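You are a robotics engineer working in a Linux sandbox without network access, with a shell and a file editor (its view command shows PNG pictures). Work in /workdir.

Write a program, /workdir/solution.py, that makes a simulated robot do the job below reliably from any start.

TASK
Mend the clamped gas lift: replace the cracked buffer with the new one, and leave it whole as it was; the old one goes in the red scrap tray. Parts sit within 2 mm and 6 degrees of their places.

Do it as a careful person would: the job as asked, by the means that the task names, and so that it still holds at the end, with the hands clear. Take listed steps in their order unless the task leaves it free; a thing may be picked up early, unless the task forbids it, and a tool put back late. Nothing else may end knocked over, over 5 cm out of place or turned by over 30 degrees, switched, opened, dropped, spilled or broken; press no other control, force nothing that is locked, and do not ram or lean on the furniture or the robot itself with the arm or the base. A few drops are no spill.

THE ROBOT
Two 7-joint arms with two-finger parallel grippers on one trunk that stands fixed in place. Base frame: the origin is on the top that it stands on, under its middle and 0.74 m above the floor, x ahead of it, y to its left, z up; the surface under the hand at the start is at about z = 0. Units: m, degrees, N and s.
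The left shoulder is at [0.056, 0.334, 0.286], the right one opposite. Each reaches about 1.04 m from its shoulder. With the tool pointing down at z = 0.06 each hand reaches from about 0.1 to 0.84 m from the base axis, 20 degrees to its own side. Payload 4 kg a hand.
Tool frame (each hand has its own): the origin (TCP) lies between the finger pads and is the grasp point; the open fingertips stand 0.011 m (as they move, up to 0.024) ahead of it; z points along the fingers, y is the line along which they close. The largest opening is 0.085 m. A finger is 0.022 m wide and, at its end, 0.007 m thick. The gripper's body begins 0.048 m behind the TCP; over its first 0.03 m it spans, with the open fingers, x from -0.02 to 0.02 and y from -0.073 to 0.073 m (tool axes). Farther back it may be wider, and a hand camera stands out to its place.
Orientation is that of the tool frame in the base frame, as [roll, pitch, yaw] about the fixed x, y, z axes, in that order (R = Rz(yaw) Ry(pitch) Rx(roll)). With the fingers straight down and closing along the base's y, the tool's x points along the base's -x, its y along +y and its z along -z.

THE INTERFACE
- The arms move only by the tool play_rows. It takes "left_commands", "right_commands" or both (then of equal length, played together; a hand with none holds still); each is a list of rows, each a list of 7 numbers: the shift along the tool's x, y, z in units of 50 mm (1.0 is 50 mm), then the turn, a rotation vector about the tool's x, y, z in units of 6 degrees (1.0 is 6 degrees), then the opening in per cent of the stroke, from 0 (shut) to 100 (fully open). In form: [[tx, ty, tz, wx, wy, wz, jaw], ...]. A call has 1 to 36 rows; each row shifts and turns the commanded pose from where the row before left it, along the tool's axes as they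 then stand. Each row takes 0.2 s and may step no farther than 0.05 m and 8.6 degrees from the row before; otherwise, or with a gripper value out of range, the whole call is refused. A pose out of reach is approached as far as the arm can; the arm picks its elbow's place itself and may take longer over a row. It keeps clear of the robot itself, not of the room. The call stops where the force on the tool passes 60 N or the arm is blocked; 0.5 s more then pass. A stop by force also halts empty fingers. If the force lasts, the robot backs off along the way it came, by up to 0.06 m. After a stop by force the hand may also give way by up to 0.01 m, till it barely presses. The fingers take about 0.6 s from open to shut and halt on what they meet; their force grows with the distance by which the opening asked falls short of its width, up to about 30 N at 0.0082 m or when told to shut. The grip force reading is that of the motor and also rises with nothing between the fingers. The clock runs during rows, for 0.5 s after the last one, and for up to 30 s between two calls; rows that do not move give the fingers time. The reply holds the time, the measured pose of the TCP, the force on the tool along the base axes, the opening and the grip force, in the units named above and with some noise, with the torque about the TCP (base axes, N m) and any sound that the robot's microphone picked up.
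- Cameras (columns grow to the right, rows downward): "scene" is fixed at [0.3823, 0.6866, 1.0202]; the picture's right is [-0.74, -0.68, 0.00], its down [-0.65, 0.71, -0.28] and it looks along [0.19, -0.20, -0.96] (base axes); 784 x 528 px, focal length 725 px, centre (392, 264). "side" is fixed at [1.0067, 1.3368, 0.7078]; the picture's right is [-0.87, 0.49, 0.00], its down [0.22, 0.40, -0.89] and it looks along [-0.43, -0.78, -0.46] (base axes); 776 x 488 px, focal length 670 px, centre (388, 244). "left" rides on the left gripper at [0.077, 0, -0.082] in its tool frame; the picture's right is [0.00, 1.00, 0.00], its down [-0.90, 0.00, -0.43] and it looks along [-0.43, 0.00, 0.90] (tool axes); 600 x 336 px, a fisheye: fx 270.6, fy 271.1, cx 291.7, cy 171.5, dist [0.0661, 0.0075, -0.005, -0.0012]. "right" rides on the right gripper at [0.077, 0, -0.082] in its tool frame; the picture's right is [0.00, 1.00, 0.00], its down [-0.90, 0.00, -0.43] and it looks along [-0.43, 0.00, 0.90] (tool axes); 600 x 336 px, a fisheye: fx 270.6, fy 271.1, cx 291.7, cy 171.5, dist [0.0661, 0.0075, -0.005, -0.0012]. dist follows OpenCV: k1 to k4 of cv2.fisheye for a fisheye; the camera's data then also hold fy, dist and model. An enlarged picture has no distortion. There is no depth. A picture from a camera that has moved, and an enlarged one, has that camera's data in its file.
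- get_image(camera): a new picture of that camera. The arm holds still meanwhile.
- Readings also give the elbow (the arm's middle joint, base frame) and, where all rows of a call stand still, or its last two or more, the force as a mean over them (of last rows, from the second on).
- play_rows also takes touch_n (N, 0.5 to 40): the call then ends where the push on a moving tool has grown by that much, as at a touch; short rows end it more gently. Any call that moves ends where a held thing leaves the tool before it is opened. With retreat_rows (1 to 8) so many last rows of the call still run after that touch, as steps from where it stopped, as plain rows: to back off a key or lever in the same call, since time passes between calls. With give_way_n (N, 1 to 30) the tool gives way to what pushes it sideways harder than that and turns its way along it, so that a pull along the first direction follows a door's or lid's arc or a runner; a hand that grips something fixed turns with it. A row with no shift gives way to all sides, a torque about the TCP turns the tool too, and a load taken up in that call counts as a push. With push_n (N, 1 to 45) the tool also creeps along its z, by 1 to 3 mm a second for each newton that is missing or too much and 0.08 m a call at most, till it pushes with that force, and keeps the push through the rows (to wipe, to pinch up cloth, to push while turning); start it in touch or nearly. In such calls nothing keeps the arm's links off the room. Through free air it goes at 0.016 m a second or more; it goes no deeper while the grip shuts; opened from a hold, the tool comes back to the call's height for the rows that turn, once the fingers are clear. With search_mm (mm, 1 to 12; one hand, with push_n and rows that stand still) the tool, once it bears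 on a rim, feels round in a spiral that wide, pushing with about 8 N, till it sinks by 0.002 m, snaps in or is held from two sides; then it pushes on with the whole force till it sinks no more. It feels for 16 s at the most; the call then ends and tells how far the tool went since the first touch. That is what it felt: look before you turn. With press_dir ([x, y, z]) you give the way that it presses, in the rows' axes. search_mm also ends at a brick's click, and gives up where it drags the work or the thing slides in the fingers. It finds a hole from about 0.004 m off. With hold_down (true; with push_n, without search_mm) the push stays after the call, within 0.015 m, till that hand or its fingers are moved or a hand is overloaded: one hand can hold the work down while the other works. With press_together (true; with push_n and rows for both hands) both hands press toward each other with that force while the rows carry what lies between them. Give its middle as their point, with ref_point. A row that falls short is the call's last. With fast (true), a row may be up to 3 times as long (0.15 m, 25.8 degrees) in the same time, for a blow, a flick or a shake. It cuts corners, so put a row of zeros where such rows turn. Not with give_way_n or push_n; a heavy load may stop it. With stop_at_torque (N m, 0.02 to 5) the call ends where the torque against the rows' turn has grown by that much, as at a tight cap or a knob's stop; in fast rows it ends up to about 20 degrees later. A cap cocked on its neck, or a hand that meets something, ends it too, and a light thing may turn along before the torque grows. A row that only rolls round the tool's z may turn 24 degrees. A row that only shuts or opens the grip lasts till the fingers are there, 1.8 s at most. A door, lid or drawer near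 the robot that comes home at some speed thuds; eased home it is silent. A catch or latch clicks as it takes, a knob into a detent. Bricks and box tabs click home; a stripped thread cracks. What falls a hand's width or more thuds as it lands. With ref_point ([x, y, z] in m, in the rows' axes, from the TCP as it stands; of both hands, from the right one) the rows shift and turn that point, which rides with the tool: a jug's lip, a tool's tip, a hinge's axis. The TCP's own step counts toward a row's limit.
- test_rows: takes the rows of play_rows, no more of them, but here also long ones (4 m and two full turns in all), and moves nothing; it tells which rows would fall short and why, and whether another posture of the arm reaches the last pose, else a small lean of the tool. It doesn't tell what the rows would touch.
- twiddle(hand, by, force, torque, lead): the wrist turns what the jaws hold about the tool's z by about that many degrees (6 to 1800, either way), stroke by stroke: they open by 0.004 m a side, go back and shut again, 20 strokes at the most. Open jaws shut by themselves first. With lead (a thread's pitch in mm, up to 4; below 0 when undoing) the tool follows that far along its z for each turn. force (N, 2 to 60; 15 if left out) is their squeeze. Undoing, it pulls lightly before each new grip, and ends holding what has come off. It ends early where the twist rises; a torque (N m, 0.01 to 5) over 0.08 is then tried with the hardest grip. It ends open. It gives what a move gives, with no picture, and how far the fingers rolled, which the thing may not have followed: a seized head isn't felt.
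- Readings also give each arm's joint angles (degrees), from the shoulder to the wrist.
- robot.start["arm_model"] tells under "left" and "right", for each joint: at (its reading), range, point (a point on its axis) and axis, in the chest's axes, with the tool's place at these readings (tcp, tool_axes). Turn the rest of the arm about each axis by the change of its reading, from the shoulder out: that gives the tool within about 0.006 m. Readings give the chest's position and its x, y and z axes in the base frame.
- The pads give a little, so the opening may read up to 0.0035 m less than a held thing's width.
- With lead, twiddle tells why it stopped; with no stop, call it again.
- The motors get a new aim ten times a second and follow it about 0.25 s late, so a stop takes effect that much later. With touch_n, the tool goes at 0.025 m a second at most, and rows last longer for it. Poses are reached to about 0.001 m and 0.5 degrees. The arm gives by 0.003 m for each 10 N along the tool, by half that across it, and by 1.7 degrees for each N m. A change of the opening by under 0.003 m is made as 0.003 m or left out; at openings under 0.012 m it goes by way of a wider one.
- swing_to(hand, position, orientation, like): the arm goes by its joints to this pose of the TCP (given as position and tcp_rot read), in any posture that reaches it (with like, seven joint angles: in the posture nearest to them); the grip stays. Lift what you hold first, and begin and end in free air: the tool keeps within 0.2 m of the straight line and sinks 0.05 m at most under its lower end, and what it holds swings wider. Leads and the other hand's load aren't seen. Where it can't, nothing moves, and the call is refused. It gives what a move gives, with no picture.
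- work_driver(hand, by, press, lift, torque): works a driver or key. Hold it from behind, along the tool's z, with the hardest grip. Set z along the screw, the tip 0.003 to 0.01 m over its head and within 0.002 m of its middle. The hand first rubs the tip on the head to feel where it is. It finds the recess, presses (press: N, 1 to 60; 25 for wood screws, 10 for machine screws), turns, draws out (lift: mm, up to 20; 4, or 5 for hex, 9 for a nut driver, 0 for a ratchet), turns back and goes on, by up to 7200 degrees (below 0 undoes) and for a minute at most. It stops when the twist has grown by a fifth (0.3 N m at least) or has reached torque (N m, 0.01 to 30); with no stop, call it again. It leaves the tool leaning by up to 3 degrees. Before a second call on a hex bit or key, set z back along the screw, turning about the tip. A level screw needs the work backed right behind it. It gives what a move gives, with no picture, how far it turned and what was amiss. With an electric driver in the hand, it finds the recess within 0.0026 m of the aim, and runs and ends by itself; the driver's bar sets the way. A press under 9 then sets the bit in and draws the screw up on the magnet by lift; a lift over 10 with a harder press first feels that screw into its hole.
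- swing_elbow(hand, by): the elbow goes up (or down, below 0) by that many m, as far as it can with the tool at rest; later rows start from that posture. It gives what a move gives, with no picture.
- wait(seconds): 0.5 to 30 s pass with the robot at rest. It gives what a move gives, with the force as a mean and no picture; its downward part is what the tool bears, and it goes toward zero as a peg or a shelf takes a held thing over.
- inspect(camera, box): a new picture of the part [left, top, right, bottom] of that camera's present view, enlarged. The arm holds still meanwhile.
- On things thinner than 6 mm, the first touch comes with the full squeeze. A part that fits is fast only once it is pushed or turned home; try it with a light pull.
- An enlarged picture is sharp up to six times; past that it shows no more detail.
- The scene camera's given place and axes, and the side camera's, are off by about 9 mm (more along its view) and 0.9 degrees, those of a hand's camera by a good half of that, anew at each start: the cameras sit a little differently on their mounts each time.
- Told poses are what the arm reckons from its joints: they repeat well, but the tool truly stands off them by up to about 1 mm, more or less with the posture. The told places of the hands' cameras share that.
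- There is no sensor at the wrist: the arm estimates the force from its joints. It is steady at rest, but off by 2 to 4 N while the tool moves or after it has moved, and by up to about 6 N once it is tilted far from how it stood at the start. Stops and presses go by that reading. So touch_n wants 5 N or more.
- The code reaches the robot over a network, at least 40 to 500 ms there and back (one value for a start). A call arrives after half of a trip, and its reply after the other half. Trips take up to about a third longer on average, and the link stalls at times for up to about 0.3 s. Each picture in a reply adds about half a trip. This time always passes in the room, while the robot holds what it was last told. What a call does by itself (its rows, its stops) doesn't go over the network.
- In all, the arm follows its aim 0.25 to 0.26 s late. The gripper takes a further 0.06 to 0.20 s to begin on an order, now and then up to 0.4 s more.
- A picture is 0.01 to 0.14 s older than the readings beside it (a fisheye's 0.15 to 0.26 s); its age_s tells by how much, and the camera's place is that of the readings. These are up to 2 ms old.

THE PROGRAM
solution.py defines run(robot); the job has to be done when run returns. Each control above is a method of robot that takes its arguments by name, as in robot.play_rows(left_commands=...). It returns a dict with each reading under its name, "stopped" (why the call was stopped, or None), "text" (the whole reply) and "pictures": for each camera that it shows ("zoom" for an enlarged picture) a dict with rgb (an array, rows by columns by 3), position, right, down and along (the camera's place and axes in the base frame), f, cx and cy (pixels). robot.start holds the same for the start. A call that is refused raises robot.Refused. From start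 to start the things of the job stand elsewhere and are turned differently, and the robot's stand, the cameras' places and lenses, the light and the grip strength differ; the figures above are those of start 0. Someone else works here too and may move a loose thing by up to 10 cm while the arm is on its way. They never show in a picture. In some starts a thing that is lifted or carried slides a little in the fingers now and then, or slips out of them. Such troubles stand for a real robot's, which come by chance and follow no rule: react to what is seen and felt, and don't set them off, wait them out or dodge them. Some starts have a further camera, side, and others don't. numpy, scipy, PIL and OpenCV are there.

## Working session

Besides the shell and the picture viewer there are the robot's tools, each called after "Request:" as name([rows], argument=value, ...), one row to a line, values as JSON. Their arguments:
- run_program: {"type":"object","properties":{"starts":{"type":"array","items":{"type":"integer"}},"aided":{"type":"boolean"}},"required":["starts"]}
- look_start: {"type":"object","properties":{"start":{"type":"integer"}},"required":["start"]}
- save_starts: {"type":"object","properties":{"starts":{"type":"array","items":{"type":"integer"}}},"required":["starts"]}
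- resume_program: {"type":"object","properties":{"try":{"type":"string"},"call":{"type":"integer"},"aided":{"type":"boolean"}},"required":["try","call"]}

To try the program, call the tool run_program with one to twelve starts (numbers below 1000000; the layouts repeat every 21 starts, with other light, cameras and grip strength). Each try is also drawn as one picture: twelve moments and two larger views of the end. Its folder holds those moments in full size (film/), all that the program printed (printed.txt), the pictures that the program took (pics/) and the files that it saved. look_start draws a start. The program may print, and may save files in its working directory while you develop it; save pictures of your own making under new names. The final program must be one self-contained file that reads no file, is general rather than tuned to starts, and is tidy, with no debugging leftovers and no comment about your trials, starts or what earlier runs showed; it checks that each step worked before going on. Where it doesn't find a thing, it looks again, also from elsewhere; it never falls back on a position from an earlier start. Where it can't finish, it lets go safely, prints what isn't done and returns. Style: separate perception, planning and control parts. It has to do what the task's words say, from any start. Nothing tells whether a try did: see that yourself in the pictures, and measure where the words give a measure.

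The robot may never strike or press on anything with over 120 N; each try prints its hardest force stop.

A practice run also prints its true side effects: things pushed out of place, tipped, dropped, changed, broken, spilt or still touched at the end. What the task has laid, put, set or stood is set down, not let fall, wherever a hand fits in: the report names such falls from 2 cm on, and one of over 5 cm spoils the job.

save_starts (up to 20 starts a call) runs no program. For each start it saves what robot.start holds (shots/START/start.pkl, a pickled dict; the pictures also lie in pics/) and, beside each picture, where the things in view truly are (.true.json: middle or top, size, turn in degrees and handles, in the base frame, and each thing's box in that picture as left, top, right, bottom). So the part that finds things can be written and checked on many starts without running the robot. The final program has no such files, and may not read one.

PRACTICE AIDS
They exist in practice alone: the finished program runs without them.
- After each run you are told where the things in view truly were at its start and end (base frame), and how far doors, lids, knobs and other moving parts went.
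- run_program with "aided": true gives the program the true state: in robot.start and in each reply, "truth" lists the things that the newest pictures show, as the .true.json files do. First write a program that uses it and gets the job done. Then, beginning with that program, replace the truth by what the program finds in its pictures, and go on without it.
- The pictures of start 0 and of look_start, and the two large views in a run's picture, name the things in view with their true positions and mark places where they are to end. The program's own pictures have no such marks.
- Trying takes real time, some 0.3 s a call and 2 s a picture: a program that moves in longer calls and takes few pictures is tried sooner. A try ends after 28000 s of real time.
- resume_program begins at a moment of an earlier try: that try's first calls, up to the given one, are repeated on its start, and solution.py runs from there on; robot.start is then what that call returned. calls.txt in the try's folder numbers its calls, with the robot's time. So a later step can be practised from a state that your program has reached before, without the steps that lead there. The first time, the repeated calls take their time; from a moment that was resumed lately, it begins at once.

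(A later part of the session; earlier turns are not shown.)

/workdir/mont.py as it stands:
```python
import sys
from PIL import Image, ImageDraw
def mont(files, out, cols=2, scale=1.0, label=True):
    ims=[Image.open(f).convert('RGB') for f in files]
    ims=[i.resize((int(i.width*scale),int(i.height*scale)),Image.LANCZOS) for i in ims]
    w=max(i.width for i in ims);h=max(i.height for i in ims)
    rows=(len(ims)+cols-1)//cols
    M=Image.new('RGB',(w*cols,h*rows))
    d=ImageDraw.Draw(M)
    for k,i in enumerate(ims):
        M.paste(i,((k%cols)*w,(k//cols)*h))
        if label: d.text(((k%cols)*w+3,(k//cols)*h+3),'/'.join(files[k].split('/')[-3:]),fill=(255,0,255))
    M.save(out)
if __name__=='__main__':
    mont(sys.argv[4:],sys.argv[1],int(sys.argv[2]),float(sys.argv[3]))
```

View /workdir/start0/pics/000_scene.png

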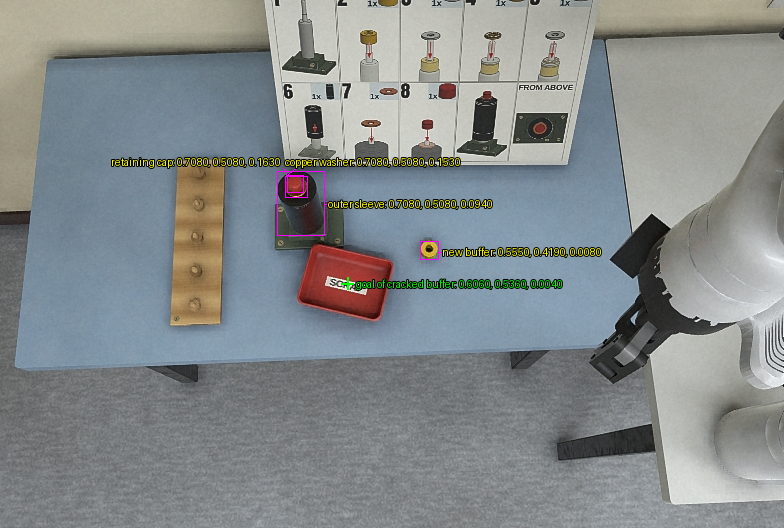

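```bash
cd /workdir; cat > lib1.py <<'EOF'
import numpy as np, time, pickle
from scipy.spatial.transform import Rotation as Rot
def facing(az, lean=0.0):
    return Rot.from_euler('z',az,degrees=True).as_matrix()@Rot.from_euler('y',-lean,degrees=True).as_matrix()@np.diag([-1.,1.,-1.])
def tip(w): return 0.011+np.sqrt(0.0575**2-(w/2000-0.0055)**2)-0.044
class Arm:
    def __init__(s,robot,R=None,jaw=None,p=None):
        s.r=robot; s.last=robot.start; s.jaw=min(100,s.last['left_gripper_width']/0.085*100) if jaw is None else jaw/0.85
        s.cp=s.p if p is None else np.array(p); s.cR=s.R if R is None else R; s.quiet=True; s.n=0
    @property
    def p(s): return np.array(s.last['left_position'])
    @property
    def R(s): return Rot.from_euler('xyz',s.last['left_tcp_rot'],degrees=True).as_matrix()
    def rows(s,p,R,step=0.04,astep=7,p0=None,R0=None):
        p0=s.cp if p0 is None else p0; R0=s.cR if R0 is None else R0
        rv=Rot.from_matrix(R0.T@R).as_rotvec()
        n=int(max(1,np.ceil(np.linalg.norm(p-p0)/step-1e-6),np.ceil(np.degrees(np.linalg.norm(rv))/astep)))
        out=[]
        for i in range(n):
            Ri=R0@Rot.from_rotvec(rv*i/n).as_matrix()
            out.append([*map(float,Ri.T@(p-p0)/n/0.05),*map(float,np.degrees(rv)/n/6),float(s.jaw)])
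        return out
    def show(s,tag=''):
        l=s.last
        print(s.n,tag,'e',np.round((s.p-s.cp)*1000,1),'a',np.degrees(Rot.from_matrix(s.R@s.cR.T).as_rotvec()).round(1),'z',l['left_position'][2],'F',l['left_force'],'w',l['left_gripper_width'],'g',l['left_grasp_force'], *[x[:130] for x in l['text'].split('\n') if not x.startswith(('left','right_','chest','clock'))])
    def play(s,rows,tag='',**k):
        s.last=s.r.play_rows(left_commands=rows,**k); s.n+=1
        if tag or s.last['stopped'] or np.linalg.norm(s.p-s.cp)>0.004: s.show(tag)
        if s.last['stopped']:
            s.cp=s.p
            if 'touch' not in s.last['stopped']: s.cR=s.R
        return s.last
    def move(s,p,R=None,step=0.04,mm=None,tag='',still=0,**k):
        if mm is not None: s.jaw=mm/85*100
        R=s.cR if R is None else R
        p=np.array(p,float)
        rows=s.rows(p,R,step)+[[0,0,0,0,0,0,float(s.jaw)]]*still
        s.cp,s.cR=p,R
        while rows:
            s.play(rows[:36],tag,**k); rows=rows[36:]
            if s.last['stopped']: break
        return s.last
    def z(s,z,**k): return s.move([s.cp[0],s.cp[1],z],**k)
    def grip(s,mm,n=1,tag=''):
        s.jaw=mm/85*100
        return s.play([[0,0,0,0,0,0,float(s.jaw)]]*n,tag)
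    def swing(s,p,R,like):
        s.last=s.r.swing_to(hand='left',position=list(map(float,p)),orientation=list(map(float,Rot.from_matrix(R).as_euler('xyz',degrees=True))),like=like); s.n+=1
        s.cp,s.cR=np.array(p),R; s.show('swung'); print(s.last['left_joint angles'])
    def hz(s,v=230,h=50): s.n+=1; return s.r.inspect(camera='left',box=[292-h,v-h,292+h,v+h])
def truth(r,only=None):
    for t in r.get('truth',[]):
        if only is None and t['name'] not in ('leaflet','scrap tray','red scrap tray') or only and only in t['name']: print('   T',*t.values())
DATA=[]
def snap(a,tag,v=200,h=60):
    a.last=a.r.play_rows(left_commands=[[0,0,0,0,0,0,float(a.jaw)]]*2); a.n+=1
    r=a.hz(v,h); pic=r['pictures']['zoom']
    DATA.append(dict(tag=tag,pic=pic,p=a.p,R=a.R,w=a.last['left_gripper_width'],truth=r.get('truth')))
    pickle.dump(DATA,open('data.pkl','wb'))
    return r
EOF
cat > exp.py <<'EOF'
def run(robot):
    a=Arm(robot)
    T={t['name']:t for t in robot.start['truth']}
    L=np.array(T['retaining cap']['centre'][:2]); B=np.array(T['new buffer']['centre'][:2]); TR=np.array([0.606,0.536])
    R=facing(0)
    a.move([*(L-[0.08,0.02]),0.25],R,mm=32)
    R1=facing(-20,30); tp=np.array([*L,0.156])+facing(-20)[:,0]*0.003-R1[:,0]*0.011; p=tp-R1[:,2]*tip(18)
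    a.move(p+[0,0,0.04],R1,mm=32)
    a.swing(p+[0,0,0.04],R1,[-55,56,-65,82,45,42,-160])
    a.move(p,step=0.005,still=2,tag='down'); a.grip(0,tag='grip')
    a.z(p[2]+0.035,step=0.002,tag='pulled'); truth(snap(a,'cap_lean',230,50),'cap')
    a.z(0.23)
    a.swing(a.cp,R1,[0,35,0,85,0,30,-140])
    spots={'cap':[0.555,0.335],'cu':[0.453,0.423],'r1':[0.482,0.480],'cage':[0.50,0.37],'r2':[0.404,0.388],'sl':[0.439,0.239],'old':TR}
    a.move([*(np.array(spots['cap'])+p[:2]-L),0.2]); a.z(0.04); a.z(p[2]-0.155-0.002,step=0.004,tag='set cap'); print(a.last['left_joint angles']); a.grip(32); a.z(0.06); a.z(0.21)
    a.move([*spots['cap'],0.21],R); a.z(0.06); truth(snap(a,'cap_table',190,50),'cap'); a.z(0.21)
    def off(name,ztip,d,zs=0.021):
        a.move([*L,0.205],R,mm=d+12); snap(a,name+'_rod',int(190-(0.155-ztip)*700),60)
        a.z(ztip+tip(d),step=0.004,still=2,tag=name+' down'); a.grip(0,tag='grip'); snap(a,name+'_gripped',220,50)
        a.z(0.205,step=0.004,tag='up'); truth(snap(a,name+'_held',205,65),{'cu':'copper','r1':'race','r2':'race','cage':'cage','old':'cracked'}[name])
        a.move([*spots[name],0.205]); a.z(0.045); a.z(zs,step=0.004,still=1,tag='set'); a.grip(d+12); a.z(0.05); snap(a,name+'_table',190,50)
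        a.z(0.205)
    off('cu',0.150,28)
    R2=facing(0,15)
    a.move([*L,0.205],R,mm=70); snap(a,'sleeve_rod',185,60)
    p=np.array([*L,0.127])-R2[:,2]*0.015
    a.move(p+[0,0,0.06],R2,mm=70); a.move(p,step=0.01,tag='sleeve down'); a.grip(0,tag='sleeve'); snap(a,'sleeve_gripped',215,115)
    a.z(p[2]+0.14,step=0.01,tag='up'); print(a.last['left_joint angles']); truth(snap(a,'sleeve_held',168,168),'sleeve')
    a.move([*(np.array(spots['sl'])+p[:2]-L),p[2]+0.14]); a.z(p[2]-0.02); a.z(p[2]-0.039,step=0.004,tag='set'); a.grip(70); a.z(0.22)
    a.move([*spots['sl'],0.22],R); a.z(0.16); snap(a,'sleeve_table',200,70); a.z(0.22)
    a.move([*(L-[0.03,0.008]),0.20],facing(0,45),mm=70);a.z(0.145); snap(a,'side_stack',235,50); a.z(0.21)
    off('r1',0.1385,25)
    off('cage',0.135,22)
    off('r2',0.1305,25)
    off('old',0.119,24,0.029)
    a.move([*L,0.205],R,mm=50); snap(a,'bare',170,50)
    a.move([*L,0.205],R,mm=0); a.z(0.185,step=0.004,still=2,tag='rodtop'); a.z(0.21)
    a.move([*(L-[0.03,0.008]),0.20],facing(0,45),mm=70);a.z(0.145); snap(a,'side_bare',235,55); a.z(0.21)
    a.move([*L,0.21],R,mm=40,tag='END'); print(a.cp)
EOF
cat lib1.py exp.py > solution.py
```

```text
(no output)
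```

Request:
run_program(starts=[0], aided=true)

```text
start 0: the program ran to its end; ended at 228 s after 149 calls; force stops 0; side effects: none; picture: runs/008_start0/film.png
truly, at the start (base frame, m): new buffer middle [0.555, 0.419, 0.008], turned 96.0 degrees; outer sleeve middle [0.708, 0.508, 0.094], turned -135.0 degrees; copper washer middle [0.708, 0.508, 0.153], turned -135.0 degrees; retaining cap middle [0.708, 0.508, 0.163], turned -135.0 degrees; scrap tray top [0.606, 0.536, 0.004], turned -151.0 degrees
truly, at the end (base frame, m): new buffer middle [0.555, 0.419, 0.008], turned 96.0 degrees; bearing race middle [0.405, 0.388, 0.002], turned -135.0 degrees; ball cage middle [0.501, 0.37, 0.003], turned -134.0 degrees; bearing race middle [0.482, 0.48, 0.002], turned -135.0 degrees; outer sleeve middle [0.439, 0.238, 0.058], turned -135.0 degrees; copper washer middle [0.453, 0.423, 0.001], turned -135.0 degrees; retaining cap middle [0.581, 0.395, 0.007], turned -130.0 degrees; cracked buffer middle [0.607, 0.535, 0.012], turned -135.0 degrees; scrap tray top [0.606, 0.537, 0.004], turned -151.0 degrees; red scrap tray middle [0.606, 0.537, 0.013], turned -151.0 degrees; leaflet middle [0.712, 0.251, 0.133], turned -137.0 degrees
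z 0.1415 F [0.5, 0.5, -1.8] w 0.0485 g 29.8
48 up e [-0.   0.   1.3] a [-0.1  0.1 -0. ] z 0.2828 F [-0.3, -0.2, -3.9] w 0.0485 g 29.8
[-6.6, 42.3, 26.6, 52.9, -24.7, 74.9, -151.4]
   T outer sleeve [0.708, 0.507, 0.235] [0.05, 0.05, 0.115] -135.0 0 [0.177, 0.293]
53 set e [-0.   0.   2.4] a [0. 0. 0.] z 0.1049 F [0.1, 2.5, 1.6] w 0.0485 g 29.7
69 r1 down e [-0.9 -0.3  0.1] a [-0.1  0.2 -0.2] z 0.1627 F [1.1, 2.0, -0.6] w 0.0369 g 0.2
70 grip e [-0.9  0.1  0.4] a [-0.1  0.2 -0.2] z 0.163 F [1.0, 2.5, -0.6] w 0.0249 g 29.4
73 up e [-0.4 -0.7  1.2] a [-0.1  0.2 -0.2] z 0.2062 F [-0.3, 2.5, -2.5] w 0.0249 g 30.0
   T bearing race [0.708, 0.508, 0.133] [0.025, 0.025, 0.003] -135.0 0 [0.131, 0.134]
   T bearing race [0.708, 0.507, 0.183] [0.025, 0.025, 0.003] -135.0 0 [0.182, 0.185]
78 set e [-1.  -0.6  2.9] a [-0.1  0.2 -0.1] z 0.0239 F [-0.1, -1.4, 2.9] w 0.0249 g 30.2
87 cage down e [-0.9 -0.3  1.1] a [-0.1  0.  -0.1] z 0.1603 F [1.7, 2.5, -2.7] w 0.0336 g 0.0
88 grip e [-0.9  0.1  1.3] a [-0.   0.  -0.1] z 0.1605 F [1.4, 2.7, -2.0] w 0.022 g 29.6
91 up e [-0.5 -0.5  1. ] a [-0.1  0.  -0.1] z 0.206 F [-0.2, 0.9, -2.6] w 0.022 g 30.0
   T ball cage [0.708, 0.507, 0.182] [0.022, 0.022, 0.005] -134.0 0 [0.18, 0.185]
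96 set e [ 0.  -0.5  5.4] a [-0.1 -0.   0. ] z 0.0264 F [-2.6, 1.3, 7.8] w 0.022 g 29.1
97  e [ 0.  -0.4  5.3] a [-0.1 -0.   0. ] z 0.0263 F [-0.6, 1.3, -2.5] w 0.0336 g 0.1
105 r2 down e [-0.7 -0.3  0.2] a [-0.1  0.  -0. ] z 0.1548 F [0.7, 0.8, -1.7] w 0.0369 g 0.0
106 grip e [-0.7  0.1  0.5] a [-0.  0. -0.] z 0.1551 F [1.3, 2.2, -1.8] w 0.0249 g 29.8
109 up e [-1.   0.2  0.6] a [-0.1  0.  -0. ] z 0.2056 F [-0.8, -0.2, -0.7] w 0.0249 g 30.2
   T bearing race [0.708, 0.508, 0.183] [0.025, 0.025, 0.003] -135.0 0 [0.181, 0.185]
114 set e [ 0.  -0.1  3.1] a [-0.1 -0.1 -0. ] z 0.0241 F [-2.2, 0.4, 4.4] w 0.0249 g 30.0
123 old down e [-0.6 -0.6 -0.7] a [-0.1 -0.   0. ] z 0.1424 F [0.2, 2.1, -1.1] w 0.0369 g 0.0
124 grip e [-0.8  0.1 -0.5] a [0. 0. 0.] z 0.1426 F [0.0, 4.1, -0.4] w 0.0239 g 30.3
127 up e [-0.9 -0.7 -0.2] a [-0.1 -0.   0. ] z 0.2048 F [-1.1, 1.5, -1.5] w 0.0239 g 30.1
   T cracked buffer [0.708, 0.507, 0.185] [0.024, 0.024, 0.015] -135.0 0 [0.177, 0.192]
132 set e [-0.2 -0.6  2.6] a [-0.1 -0.1 -0. ] z 0.0316 F [-1.5, -0.8, 3.8] w 0.0239 g 29.8
142 rodtop e [-0.8 -0.4  1.8] a [-0.  -0.1  0. ] z 0.1868 F [-0.4, 1.1, 0.9] w 0.0 g 23.9
149 END e [-1.  -0.2 -0.6] a [ 0.1 -0.1 -0.1] z 0.2094 F [-0.3, 0.4, -1.6] w 0.0405 g 0.0
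[0.708 0.508 0.21 ]
```

```bash
cd /workdir; D=runs/008_start0; head -22 $D/printed.txt; ls $D/pics | grep png | tr '\n' ' '; python3 mont.py tmp/a.png 5 0.55 $(ls $D/pics/*.png | grep -v 000_)
```

```text
3 swung e [ 0.1  0.3 -0.4] a [-0.2 -0.  -0.1] z 0.2222 F [1.6, 2.5, 0.6] w 0.0319 g 0.0
[-53.0, 51.9, -60.1, 73.8, 34.2, 49.4, -160.6]
4 down e [-0.1 -0.   0.3] a [-0.1 -0.1 -0.1] z 0.1829 F [1.4, 2.1, -0.3] w 0.0319 g 0.0
5 grip e [-0.1  0.1  0.3] a [-0.2 -0.  -0.1] z 0.1829 F [1.6, 2.5, -0.5] w 0.0177 g 29.9
6 pulled e [0.3 0.2 1.3] a [-0.1 -0.1 -0.1] z 0.2189 F [2.1, 0.8, -1.0] w 0.0177 g 29.6 heard: pop
   T retaining cap [0.708, 0.508, 0.198] [0.018, 0.018, 0.014] -134.0 0 [0.191, 0.205]
10 swung e [ 0.3 -0.6  0. ] a [-0.  -0.  -0.1] z 0.23 F [1.8, -1.0, -0.9] w 0.0177 g 29.7
[-26.7, 38.1, -2.6, 74.3, -25.9, 48.6, -120.9]
13 set cap e [ 0.7 -0.1  2.1] a [-0.1 -0.1 -0.3] z 0.0277 F [-0.7, 2.9, 3.9] w 0.0177 g 30.0
[-35.3, 48.3, -35.6, 124.4, -34.2, -15.4, -108.9]
   T retaining cap [0.581, 0.395, 0.007] [0.018, 0.018, 0.014] -130.0 0 [0.0, 0.015]
25 cu down e [-0.1  0.1  0.6] a [ 0.   0.1 -0. ] z 0.1745 F [-1.3, 2.1, -3.0] w 0.0405 g 0.0
26 grip e [-0.1  0.1  1. ] a [ 0.1 -0.  -0. ] z 0.1749 F [-1.2, 2.0, -2.7] w 0.0279 g 29.9
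29 up e [-0.2  0.4  1.2] a [0.  0.  0.1] z 0.2062 F [0.1, 0.4, -2.0] w 0.0279 g 29.6
   T copper washer [0.708, 0.508, 0.184] [0.028, 0.028, 0.002] -135.0 0 [0.183, 0.185]
34 set e [0.1 0.2 2.7] a [0.  0.  0.1] z 0.0237 F [-0.2, 1.4, 4.2] w 0.0279 g 29.8
44 sleeve down e [-0.1  0.  -0.2] a [-0.1  0.1 -0. ] z 0.1413 F [0.6, 0.3, -1.5] w 0.0709 g 0.1
45 sleeve e [-0.2  0.   0. ] a [-0.1  0.1 -0. ] z 0.1415 F [0.5, 0.5, -1.8] w 0.0485 g 29.8
48 up e [-0.   0.   1.3] a [-0.1  0.1 -0. ] z 0.2828 F [-0.3, -0.2, -3.9] w 0.0485 g 29.8
[-6.6, 42.3, 26.6, 52.9, -24.7, 74.9, -151.4]
   T outer sleeve [0.708, 0.507, 0.235] [0.05, 0.05, 0.115] -135.0 0 [0.177, 0.293]
53 set e [-0.   0.   2.4] a [0. 0. 0.] z 0.1049 F [0.1, 2.5, 1.6] w 0.0485 g 29.7
000_left.png 000_right.png 000_scene.png 000_side.png 011_zoom.png 026_zoom.png 031_zoom.png 036_zoom.png 040_zoom.png 048_zoom.png 053_zoom.png 059_zoom.png 063_zoom.png 074_zoom.png 080_zoom.png 085_zoom.png 090_zoom.png 094_zoom.png 102_zoom.png 107_zoom.png 111_zoom.png 115_zoom.png 123_zoom.png 127_zoom.png 132_zoom.png 135_zoom.png 143_zoom.png 148_zoom.png 153_zoom.png 156_zoom.png 164_zoom.png 168_zoom.png 176_zoom.png 
```

View /workdir/tmp/a.png

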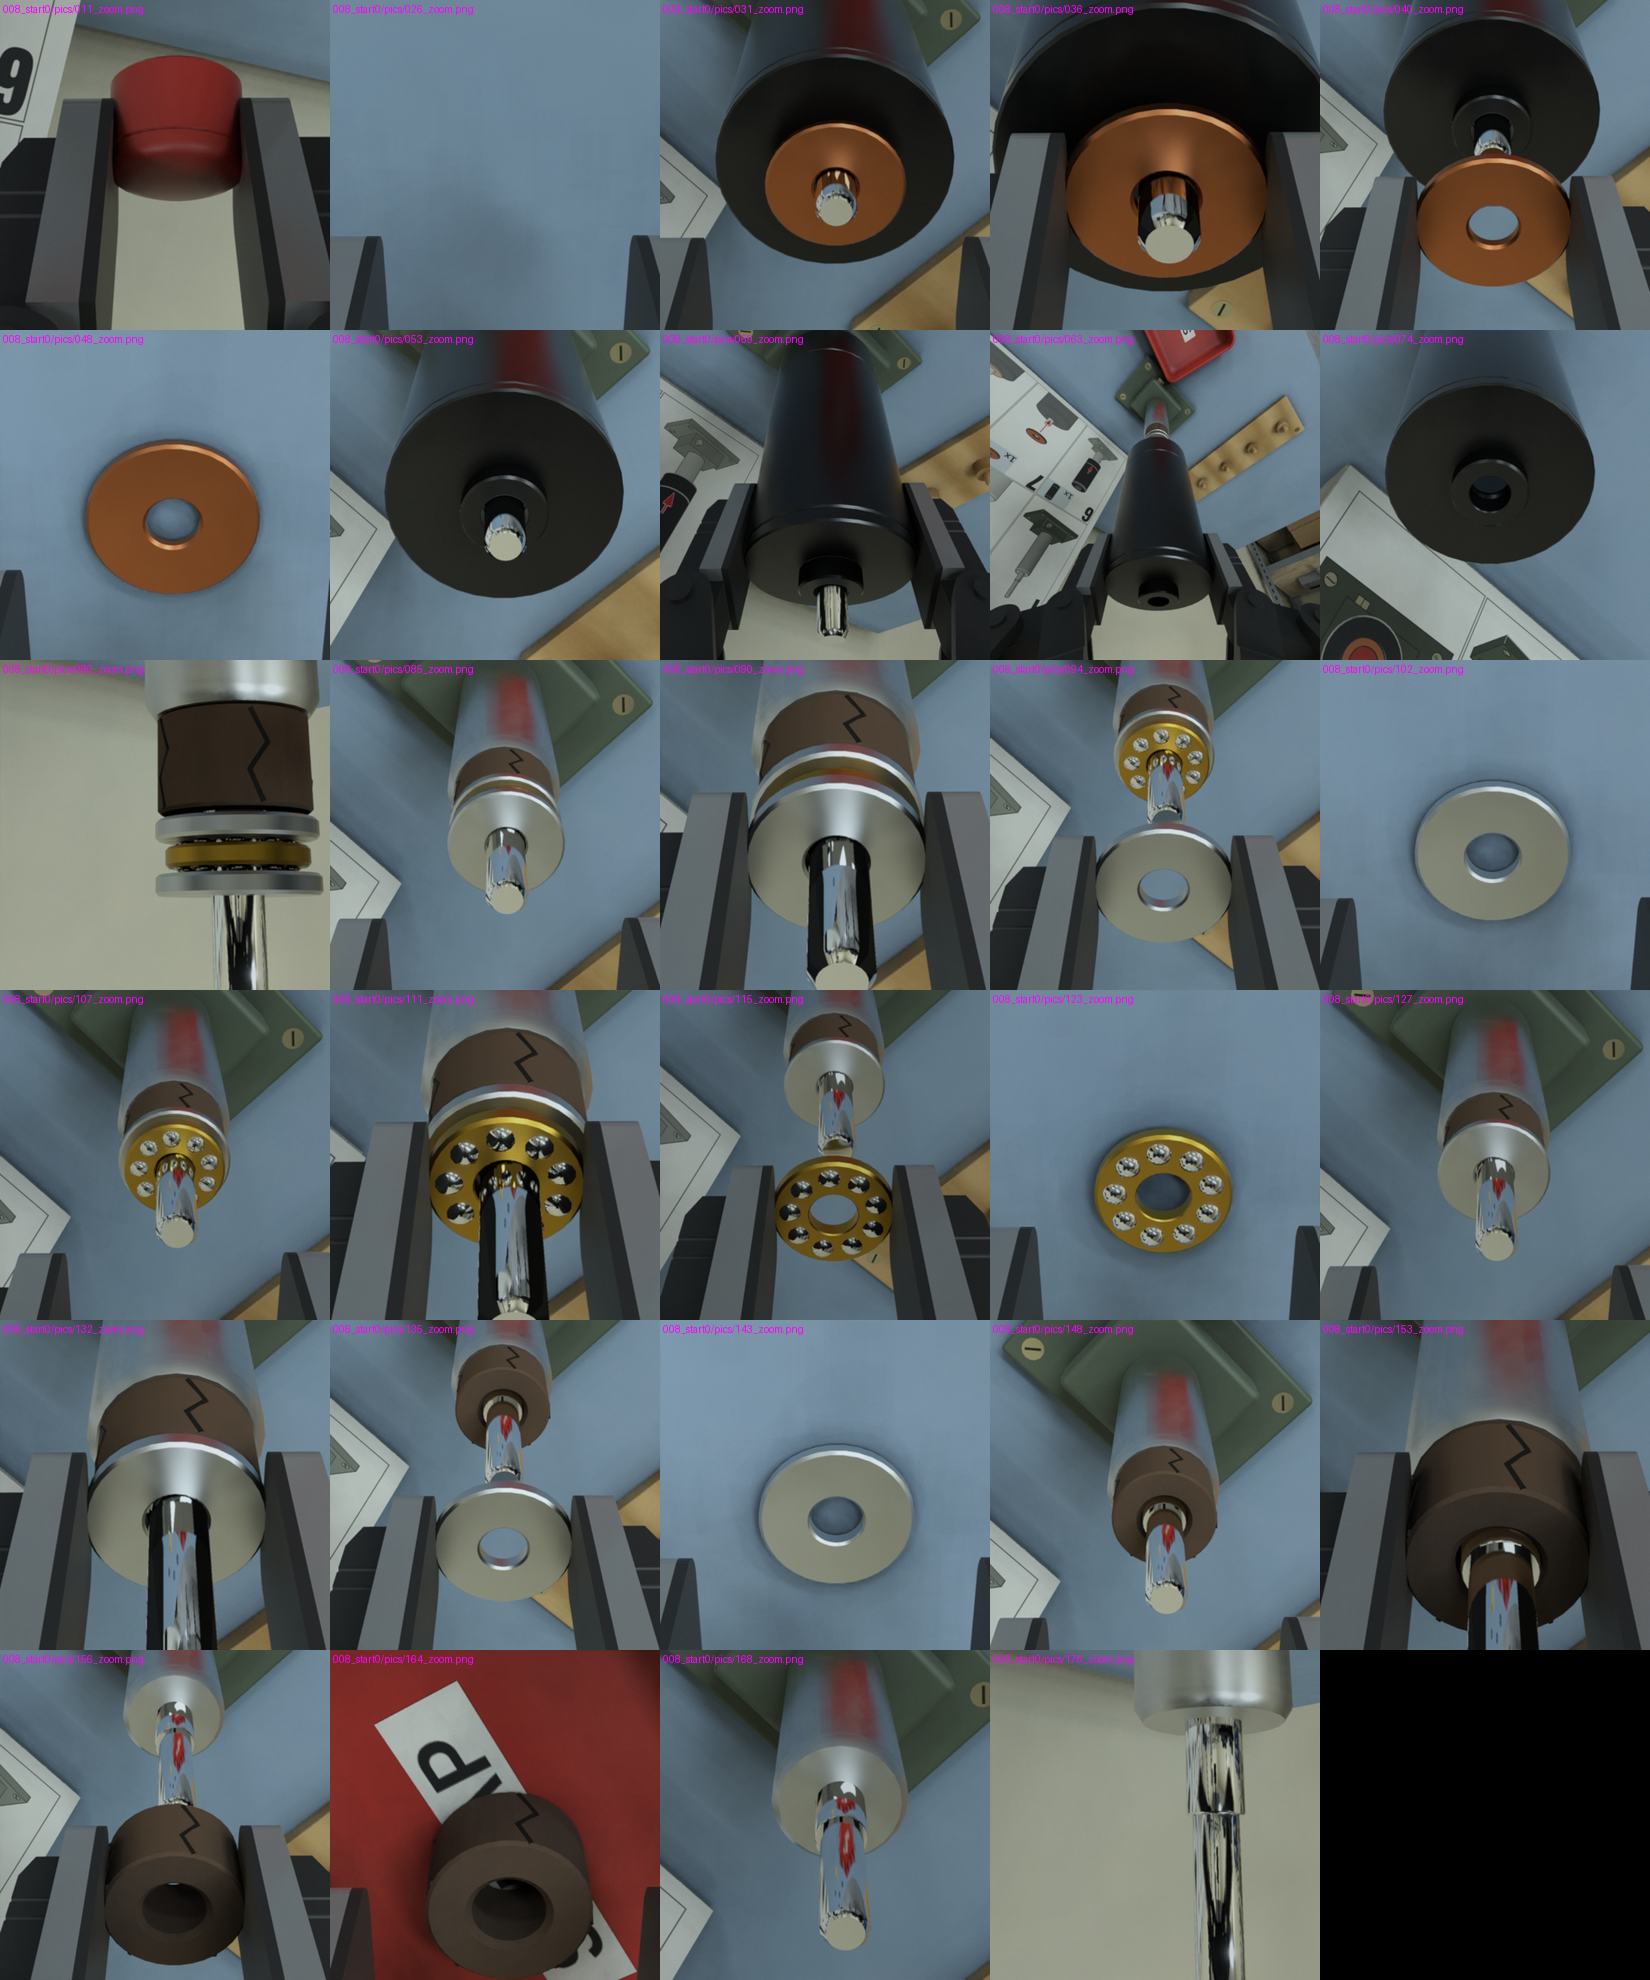

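```bash
cd /workdir; tail -3 runs/008_start0/calls.txt; cp runs/008_start0/data.pkl tmp/d008.pkl; cat > exp.py <<'EOF'
def run(robot):
    R=facing(0); L=np.array([0.708,0.508])
    a=Arm(robot,R,40,[*L,0.21])
    spots={'new':[0.555,0.419],'cap':[0.581,0.395],'cu':[0.453,0.423],'r1':[0.482,0.480],'cage':[0.501,0.37],'r2':[0.405,0.388],'sl':[0.439,0.238]}
    key={'cu':'copper','r1':'race','r2':'race','cage':'cage','new':'new','cap':'cap'}
    def on(name,d,seat,ztip=0.0,az=0,clear=10):
        a.move([*spots[name],0.205],facing(az),mm=d+clear); a.z(0.055); snap(a,name+'_table',190,55)
        a.z(ztip+tip(d)-0.0008,step=0.005,still=1,tag=name+' down'); a.grip(0,tag='grip'); z0=a.p[2]; snap(a,name+'_taken',220,50)
        a.z(0.205); a.move([*L,0.205],R,still=2,tag='over'); truth(snap(a,name+'_held',205,65),key[name])
        a.z(z0+0.166,step=0.004,still=1,tag='near'); snap(a,name+'_near',220,50)
        a.z(z0+0.156,step=0.002,still=1,tag='in'); 
        a.z(z0+seat-0.002,step=0.004,still=1,tag='seat'); snap(a,name+'_seated',220,50); a.grip(d+clear); a.z(0.205,step=0.01); truth(snap(a,name+'_rod',175,60),key[name])
    on('new',24,0.115,0.003,az=-25,clear=6)
    on('r2',25,0.131)
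    on('cage',22,0.134,0.001)
    on('r1',25,0.139)
    R2=facing(0,15)
    p=np.array([*spots['sl'],0.090])-R2[:,2]*0.015
    a.move([*p[:2],0.22],R2,mm=70); a.move(p,step=0.02,still=1,tag='sleeve down'); a.grip(0,tag='grip')
    z0=a.p[2]
    a.z(z0+0.175); q=np.array([*L,0.090+0.175])-R2[:,2]*0.015; a.move(q,still=2,tag='over'); truth(snap(a,'sleeve_held',168,168),'sleeve')
    for h in (0.155,0.135,0.11,0.06,0.045,0.035): a.z(z0+h,step=0.004,tag='sl %s'%h)
    a.grip(70); a.z(0.22); a.move([*L,0.205],R); truth(snap(a,'sleeve_rod',185,60),'sleeve')
    on('cu',28,0.152)
    on('cap',18,0.1565,0.004)
    a.move([*L,0.205],R,mm=0); a.z(0.19,step=0.003,still=1,tag='captop')
    for z in (0.185,0.18,0.175,0.17,0.165):
        r=a.z(z,step=0.002,still=2,tag='press')
        if 'click' in r['text']: break
    a.z(0.205); a.z(0.19,step=0.003,still=1,tag='captop'); a.z(0.21,mm=40); truth(snap(a,'done',185,60))
EOF
cat lib1.py exp.py > solution.py
```

```text
147 224.3 s inspect
148 225.6 s play_rows
149 228.2 s play_rows
```

Request:
resume_program(try="008_start0", call=149, aided=true)

```text
start 0: the program ran to its end; ended at 461 s after 168 calls; force stops 0; side effects: none; picture: runs/009_start0/film.png
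truly, at the start (base frame, m): new buffer middle [0.555, 0.419, 0.008], turned 96.0 degrees; outer sleeve middle [0.708, 0.508, 0.094], turned -135.0 degrees; copper washer middle [0.708, 0.508, 0.153], turned -135.0 degrees; retaining cap middle [0.708, 0.508, 0.163], turned -135.0 degrees; scrap tray top [0.606, 0.536, 0.004], turned -151.0 degrees
truly, at the end (base frame, m): new buffer middle [0.708, 0.508, 0.123], turned 120.0 degrees; outer sleeve middle [0.708, 0.508, 0.094], turned -135.0 degrees; copper washer middle [0.708, 0.508, 0.153], turned -136.0 degrees; retaining cap middle [0.708, 0.508, 0.163], turned -129.0 degrees; cracked buffer middle [0.607, 0.535, 0.012], turned -135.0 degrees; scrap tray top [0.606, 0.537, 0.004], turned -151.0 degrees; red scrap tray middle [0.606, 0.537, 0.013], turned -151.0 degrees; leaflet middle [0.712, 0.251, 0.133], turned -137.0 degrees
T outer sleeve [0.708, 0.508, 0.094] [0.05, 0.05, 0.115] -135.0 0 [0.037, 0.152]
115 cu down e [-0.1  0.1  0.2] a [-0.1  0.1 -0.1] z 0.0233 F [2.0, 0.5, -1.5] w 0.038 g 0.0
116 grip e [0.2 0.5 0.9] a [-0.   0.  -0.1] z 0.024 F [-0.6, -0.6, 0.1] w 0.0279 g 29.8
120 over e [-0.2  0.1 -0.1] a [-0.1  0.  -0.1] z 0.2049 F [0.1, 0.3, -2.8] w 0.0279 g 30.1
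   T copper washer [0.708, 0.508, 0.182] [0.028, 0.028, 0.002] -135.0 0 [0.181, 0.184]
123 near e [-0.1 -0.3 -0.1] a [-0.1  0.  -0.1] z 0.1899 F [0.7, -0.1, -1.0] w 0.0279 g 29.7
126 in e [-0.1 -0.1  0.2] a [-0.1  0.  -0.1] z 0.1802 F [-0.7, 0.7, -1.1] w 0.0279 g 29.7
127 seat e [-0.3  0.   1.9] a [-0.  -0.1 -0.1] z 0.1759 F [1.8, 2.0, 1.7] w 0.0279 g 29.3
   T copper washer [0.708, 0.508, 0.153] [0.028, 0.028, 0.002] -136.0 0 [0.152, 0.154]
138 cap down e [-0.1 -0.3  0.3] a [-0.  -0.1 -0.1] z 0.0279 F [1.4, 0.7, -0.7] w 0.0283 g 0.1
139 grip e [ 0.  -0.4  0.5] a [-0.  -0.1 -0.1] z 0.0281 F [1.5, 0.6, -0.5] w 0.0181 g 30.0
143 over e [-0.2 -0.4 -0.4] a [-0.  -0.1 -0.1] z 0.2046 F [0.3, 0.2, -0.6] w 0.0181 g 29.3
   T retaining cap [0.708, 0.507, 0.184] [0.018, 0.018, 0.014] -129.0 0 [0.176, 0.191]
146 near e [ 0.2 -0.4 -0.4] a [-0.  -0.1 -0.1] z 0.1937 F [-1.2, 0.6, -1.0] w 0.0181 g 29.5
149 in e [-0.4  0.1  0.6] a [-0.  -0.1 -0.1] z 0.1847 F [-0.5, 1.8, -0.2] w 0.0181 g 30.1
150 seat e [-0.2  0.1  2. ] a [ 0.1 -0.1 -0.1] z 0.1846 F [-0.9, 1.3, 2.6] w 0.0181 g 29.5
   T retaining cap [0.708, 0.508, 0.164] [0.018, 0.018, 0.014] -129.0 0 [0.157, 0.171]
158 captop e [0.1 0.1 4.6] a [ 0.1 -0.3 -0.1] z 0.1946 F [-0.5, 1.9, 3.8] w 0.0 g 20.2
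159 press e [-0.1 -0.1  9.4] a [ 0.2 -0.6 -0.1] z 0.1944 F [-0.3, 1.9, 9.8] w 0.0 g 19.8
160 press e [-0.3  0.2 13.2] a [ 0.3 -0.7 -0.2] z 0.1932 F [-1.8, 1.3, 15.5] w 0.0 g 20.2 heard: snap
161 press e [-0.3  0.2 18.1] a [ 0.3 -0.7 -0.2] z 0.1931 F [-4.8, -0.5, 21.5] w 0.0 g 20.1
162 press e [-0.3  0.2 23.1] a [ 0.3 -0.9 -0.2] z 0.1931 F [-6.4, -1.1, 27.8] w 0.0 g 19.6
163 press e [-0.4  0.2 28. ] a [ 0.3 -1.  -0.2] z 0.193 F [-8.2, -1.8, 34.3] w 0.0 g 19.9
165 captop e [-0.2 -0.7  3.5] a [ 0.1 -0.3 -0.2] z 0.1935 F [-1.2, 2.2, 2.4] w 0.0 g 20.2
   T new buffer [0.708, 0.508, 0.123] [0.024, 0.024, 0.015] 120.0 0 [0.115, 0.13]
   T outer sleeve [0.708, 0.508, 0.094] [0.05, 0.05, 0.115] -135.0 0 [0.037, 0.152]
   T copper washer [0.708, 0.508, 0.153] [0.028, 0.028, 0.002] -136.0 0 [0.152, 0.154]
   T retaining cap [0.708, 0.508, 0.163] [0.018, 0.018, 0.014] -129.0 0 [0.155, 0.17]
```

```bash
cd /workdir; D=runs/009_start0; cp $D/data.pkl tmp/d009.pkl; head -64 $D/printed.txt | cut -c1-150; python3 mont.py tmp/a.png 6 0.5 $(ls $D/pics/*.png | grep -v 000_ | tail -39)
```

```text
5 new down e [-0.4 -0.8  0.6] a [-0.1 -0.   0.2] z 0.0269 F [-1.8, 2.1, -0.6] w 0.0304 g 0.0
6 grip e [-0.5 -0.8  0.7] a [-0.1 -0.   0.2] z 0.027 F [-1.8, 1.9, 0.3] w 0.0192 g 30.0
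10 over e [-0.6 -0.3 -0.7] a [ 0.  -0.1  0.1] z 0.2043 F [0.3, 0.4, -1.7] w 0.0192 g 29.8
   T new buffer [0.707, 0.508, 0.185] [0.024, 0.024, 0.015] 120.0 0 [0.177, 0.193]
13 near e [-0.3  0.  -0.8] a [-0.  -0.   0.1] z 0.1922 F [0.1, 1.5, -1.9] w 0.0192 g 29.2
16 in e [-0.7  0.  -0.2] a [ 0.  -0.1  0.1] z 0.1828 F [0.9, 1.0, -2.8] w 0.022 g 30.2
17 seat e [-0.2  0.2  1.8] a [ 0.1 -0.2  0.1] z 0.1418 F [0.5, 4.3, 3.4] w 0.0232 g 30.1
   T new buffer [0.708, 0.508, 0.123] [0.024, 0.024, 0.015] 120.0 0 [0.115, 0.13]
28 r2 down e [-0.6 -0.5  0.7] a [ 0.  -0.1  0.1] z 0.024 F [-0.3, -0.6, 0.0] w 0.0352 g 0.1
29 grip e [-0.5 -0.6  0.9] a [ 0.  -0.1  0.1] z 0.0242 F [-0.2, -0.7, 0.3] w 0.0249 g 29.9
33 over e [-0.4 -0.7 -0.7] a [ 0.  -0.1  0.1] z 0.2043 F [-1.0, 0.9, -2.2] w 0.0249 g 29.4
   T bearing race [0.707, 0.507, 0.182] [0.025, 0.025, 0.003] -135.0 0 [0.18, 0.183]
36 near e [-0.3 -0.9  0.1] a [ 0.  -0.1  0.1] z 0.1903 F [-0.3, 1.4, -0.3] w 0.0249 g 29.7
39 in e [-0.3  0.   0.7] a [ 0.2 -0.2  0.1] z 0.1809 F [2.3, 4.6, -0.8] w 0.0249 g 30.0
40 seat e [-0.4  0.   1.8] a [ 0.2 -0.3  0.1] z 0.155 F [0.7, 2.3, 2.4] w 0.0249 g 29.7
   T bearing race [0.708, 0.508, 0.133] [0.025, 0.025, 0.003] -135.0 0 [0.131, 0.134]
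51 cage down e [-0.4 -1.  -0.6] a [-0.2  0.1  0.1] z 0.0238 F [0.1, 0.1, -0.9] w 0.0315 g 0.0
52 grip e [-0.4 -1.  -0.3] a [-0.1  0.1  0.1] z 0.0241 F [-0.2, 1.3, -1.1] w 0.022 g 29.8
56 over e [-0.1 -0.4 -1.2] a [-0.2  0.1  0.1] z 0.2038 F [-1.0, 1.0, 0.5] w 0.022 g 29.6
   T ball cage [0.708, 0.507, 0.183] [0.022, 0.022, 0.005] -134.0 0 [0.18, 0.185]
59 near e [-0.6 -0.9 -0.8] a [-0.2  0.1  0.1] z 0.1893 F [-1.2, 1.6, -0.8] w 0.022 g 29.6
62 in e [-0.2  0.1 -0.6] a [-0.1 -0.1  0.1] z 0.1795 F [0.9, 3.4, -0.2] w 0.022 g 29.8
63 seat e [-0.2  0.2  1.9] a [ 0.  -0.1  0.2] z 0.158 F [1.4, 3.1, 4.5] w 0.022 g 29.5
   T ball cage [0.708, 0.508, 0.137] [0.022, 0.022, 0.005] -133.0 0 [0.134, 0.139]
74 r1 down e [-1.4 -0.8 -0.2] a [0.1 0.  0.2] z 0.0231 F [0.4, 1.6, -0.6] w 0.0348 g 0.0
75 grip e [-0.5 -0.6  0.8] a [ 0.  -0.1  0.2] z 0.0241 F [-0.2, 1.4, 0.6] w 0.0249 g 29.6
79 over e [-0.9 -0.4 -1.4] a [ 0.1 -0.1  0.2] z 0.2036 F [0.7, -0.7, -1.3] w 0.0249 g 29.6
   T bearing race [0.708, 0.508, 0.133] [0.025, 0.025, 0.003] -133.0 0 [0.131, 0.134]
   T bearing race [0.707, 0.508, 0.181] [0.025, 0.025, 0.003] -135.0 0 [0.18, 0.183]
82 near e [-0.6 -0.4 -0.6] a [0.1 0.  0.2] z 0.1895 F [1.1, 1.6, -0.8] w 0.0249 g 29.4
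85 in e [ 0.1 -0.1 -0.4] a [ 0.2 -0.2  0.2] z 0.1797 F [3.4, 3.5, -1.6] w 0.0249 g 29.9
86 seat e [0.2 0.3 1.9] a [ 0.2 -0.3  0.2] z 0.163 F [4.2, 3.3, 1.1] w 0.0249 g 29.4
   T bearing race [0.708, 0.508, 0.133] [0.025, 0.025, 0.003] -133.0 0 [0.131, 0.134]
   T bearing race [0.708, 0.508, 0.141] [0.025, 0.025, 0.003] -134.0 0 [0.139, 0.142]
94 sleeve down e [-0.7  0.1  0.2] a [0.1 0.  0. ] z 0.1047 F [1.6, 0.7, 1.4] w 0.0699 g 0.0
95 grip e [-0.4 -0.2  0.5] a [0.1 0.  0.1] z 0.105 F [1.3, 0.7, 0.8] w 0.0485 g 29.5
97 over e [-0.   0.  -0.5] a [-0.   0.1  0. ] z 0.279 F [1.1, 0.0, -6.4] w 0.0485 g 29.4
   T outer sleeve [0.708, 0.507, 0.232] [0.05, 0.05, 0.115] -135.0 0 [0.174, 0.289]
100 sl 0.155 e [ 0.3 -0.9 -0.3] a [-0.1  0.1 -0. ] z 0.2597 F [-0.9, 0.9, -3.6] w 0.0485 g 29.5
101 sl 0.135 e [ 0.4  0.  -0.1] a [-0.   0.1  0. ] z 0.2399 F [1.5, 1.9, -3.0] w 0.0485 g 30.1
102 sl 0.11 e [ 0.5 -0.1  0.3] a [-0.   0.1  0. ] z 0.2153 F [1.5, 1.6, -4.6] w 0.0485 g 29.5
103 sl 0.06 e [ 0.4 -0.3  0. ] a [-0.   0.1  0. ] z 0.165 F [0.9, 2.8, -3.5] w 0.0485 g 29.9
104 sl 0.045 e [0.3 0.1 0.7] a [-0.   0.1  0. ] z 0.1507 F [1.6, 0.8, -2.7] w 0.0485 g 30.2
105 sl 0.035 e [0.2 0.  1.5] a [ 0.  0. -0.] z 0.1415 F [0.5, 1.5, -1.3] w 0.0485 g 29.7
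   T outer sleeve [0.708, 0.508, 0.094] [0.05, 0.05, 0.115] -135.0 0 [0.037, 0.152]
115 cu down e [-0.1  0.1  0.2] a [-0.1  0.1 -0.1] z 0.0233 F [2.0, 0.5, -1.5] w 0.038 g 0.0
116 grip e [0.2 0.5 0.9] a [-0.   0.  -0.1] z 0.024 F [-0.6, -0.6, 0.1] w 0.0279 g 29.8
120 over e [-0.2  0.1 -0.1] a [-0.1  0.  -0.1] z 0.2049 F [0.1, 0.3, -2.8] w 0.0279 g 30.1
   T copper washer [0.708, 0.508, 0.182] [0.028, 0.028, 0.002] -135.0 0 [0.181, 0.184]
123 near e [-0.1 -0.3 -0.1] a [-0.1  0.  -0.1] z 0.1899 F [0.7, -0.1, -1.0] w 0.0279 g 29.7
126 in e [-0.1 -0.1  0.2] a [-0.1  0.  -0.1] z 0.1802 F [-0.7, 0.7, -1.1] w 0.0279 g 29.7
127 seat e [-0.3  0.   1.9] a [-0.  -0.1 -0.1] z 0.1759 F [1.8, 2.0, 1.7] w 0.0279 g 29.3
   T copper washer [0.708, 0.508, 0.153] [0.028, 0.028, 0.002] -136.0 0 [0.152, 0.154]
138 cap down e [-0.1 -0.3  0.3] a [-0.  -0.1 -0.1] z 0.0279 F [1.4, 0.7, -0.7] w 0.0283 g 0.1
139 grip e [ 0.  -0.4  0.5] a [-0.  -0.1 -0.1] z 0.0281 F [1.5, 0.6, -0.5] w 0.0181 g 30.0
143 over e [-0.2 -0.4 -0.4] a [-0.  -0.1 -0.1] z 0.2046 F [0.3, 0.2, -0.6] w 0.0181 g 29.3
   T retaining cap [0.708, 0.507, 0.184] [0.018, 0.018, 0.014] -129.0 0 [0.176, 0.191]
146 near e [ 0.2 -0.4 -0.4] a [-0.  -0.1 -0.1] z 0.1937 F [-1.2, 0.6, -1.0] w 0.0181 g 29.5
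149 in e [-0.4  0.1  0.6] a [-0.  -0.1 -0.1] z 0.1847 F [-0.5, 1.8, -0.2] w 0.0181 g 30.1
150 seat e [-0.2  0.1  2. ] a [ 0.1 -0.1 -0.1] z 0.1846 F [-0.9, 1.3, 2.6] w 0.0181 g 29.5
   T retaining cap [0.708, 0.508, 0.164] [0.018, 0.018, 0.014] -129.0 0 [0.157, 0.171]
158 captop e [0.1 0.1 4.6] a [ 0.1 -0.3 -0.1] z 0.1946 F [-0.5, 1.9, 3.8] w 0.0 g 20.2
159 press e [-0.1 -0.1  9.4] a [ 0.2 -0.6 -0.1] z 0.1944 F [-0.3, 1.9, 9.8] w 0.0 g 19.8
160 press e [-0.3  0.2 13.2] a [ 0.3 -0.7 -0.2] z 0.1932 F [-1.8, 1.3, 15.5] w 0.0 g 20.2 heard: snap
```

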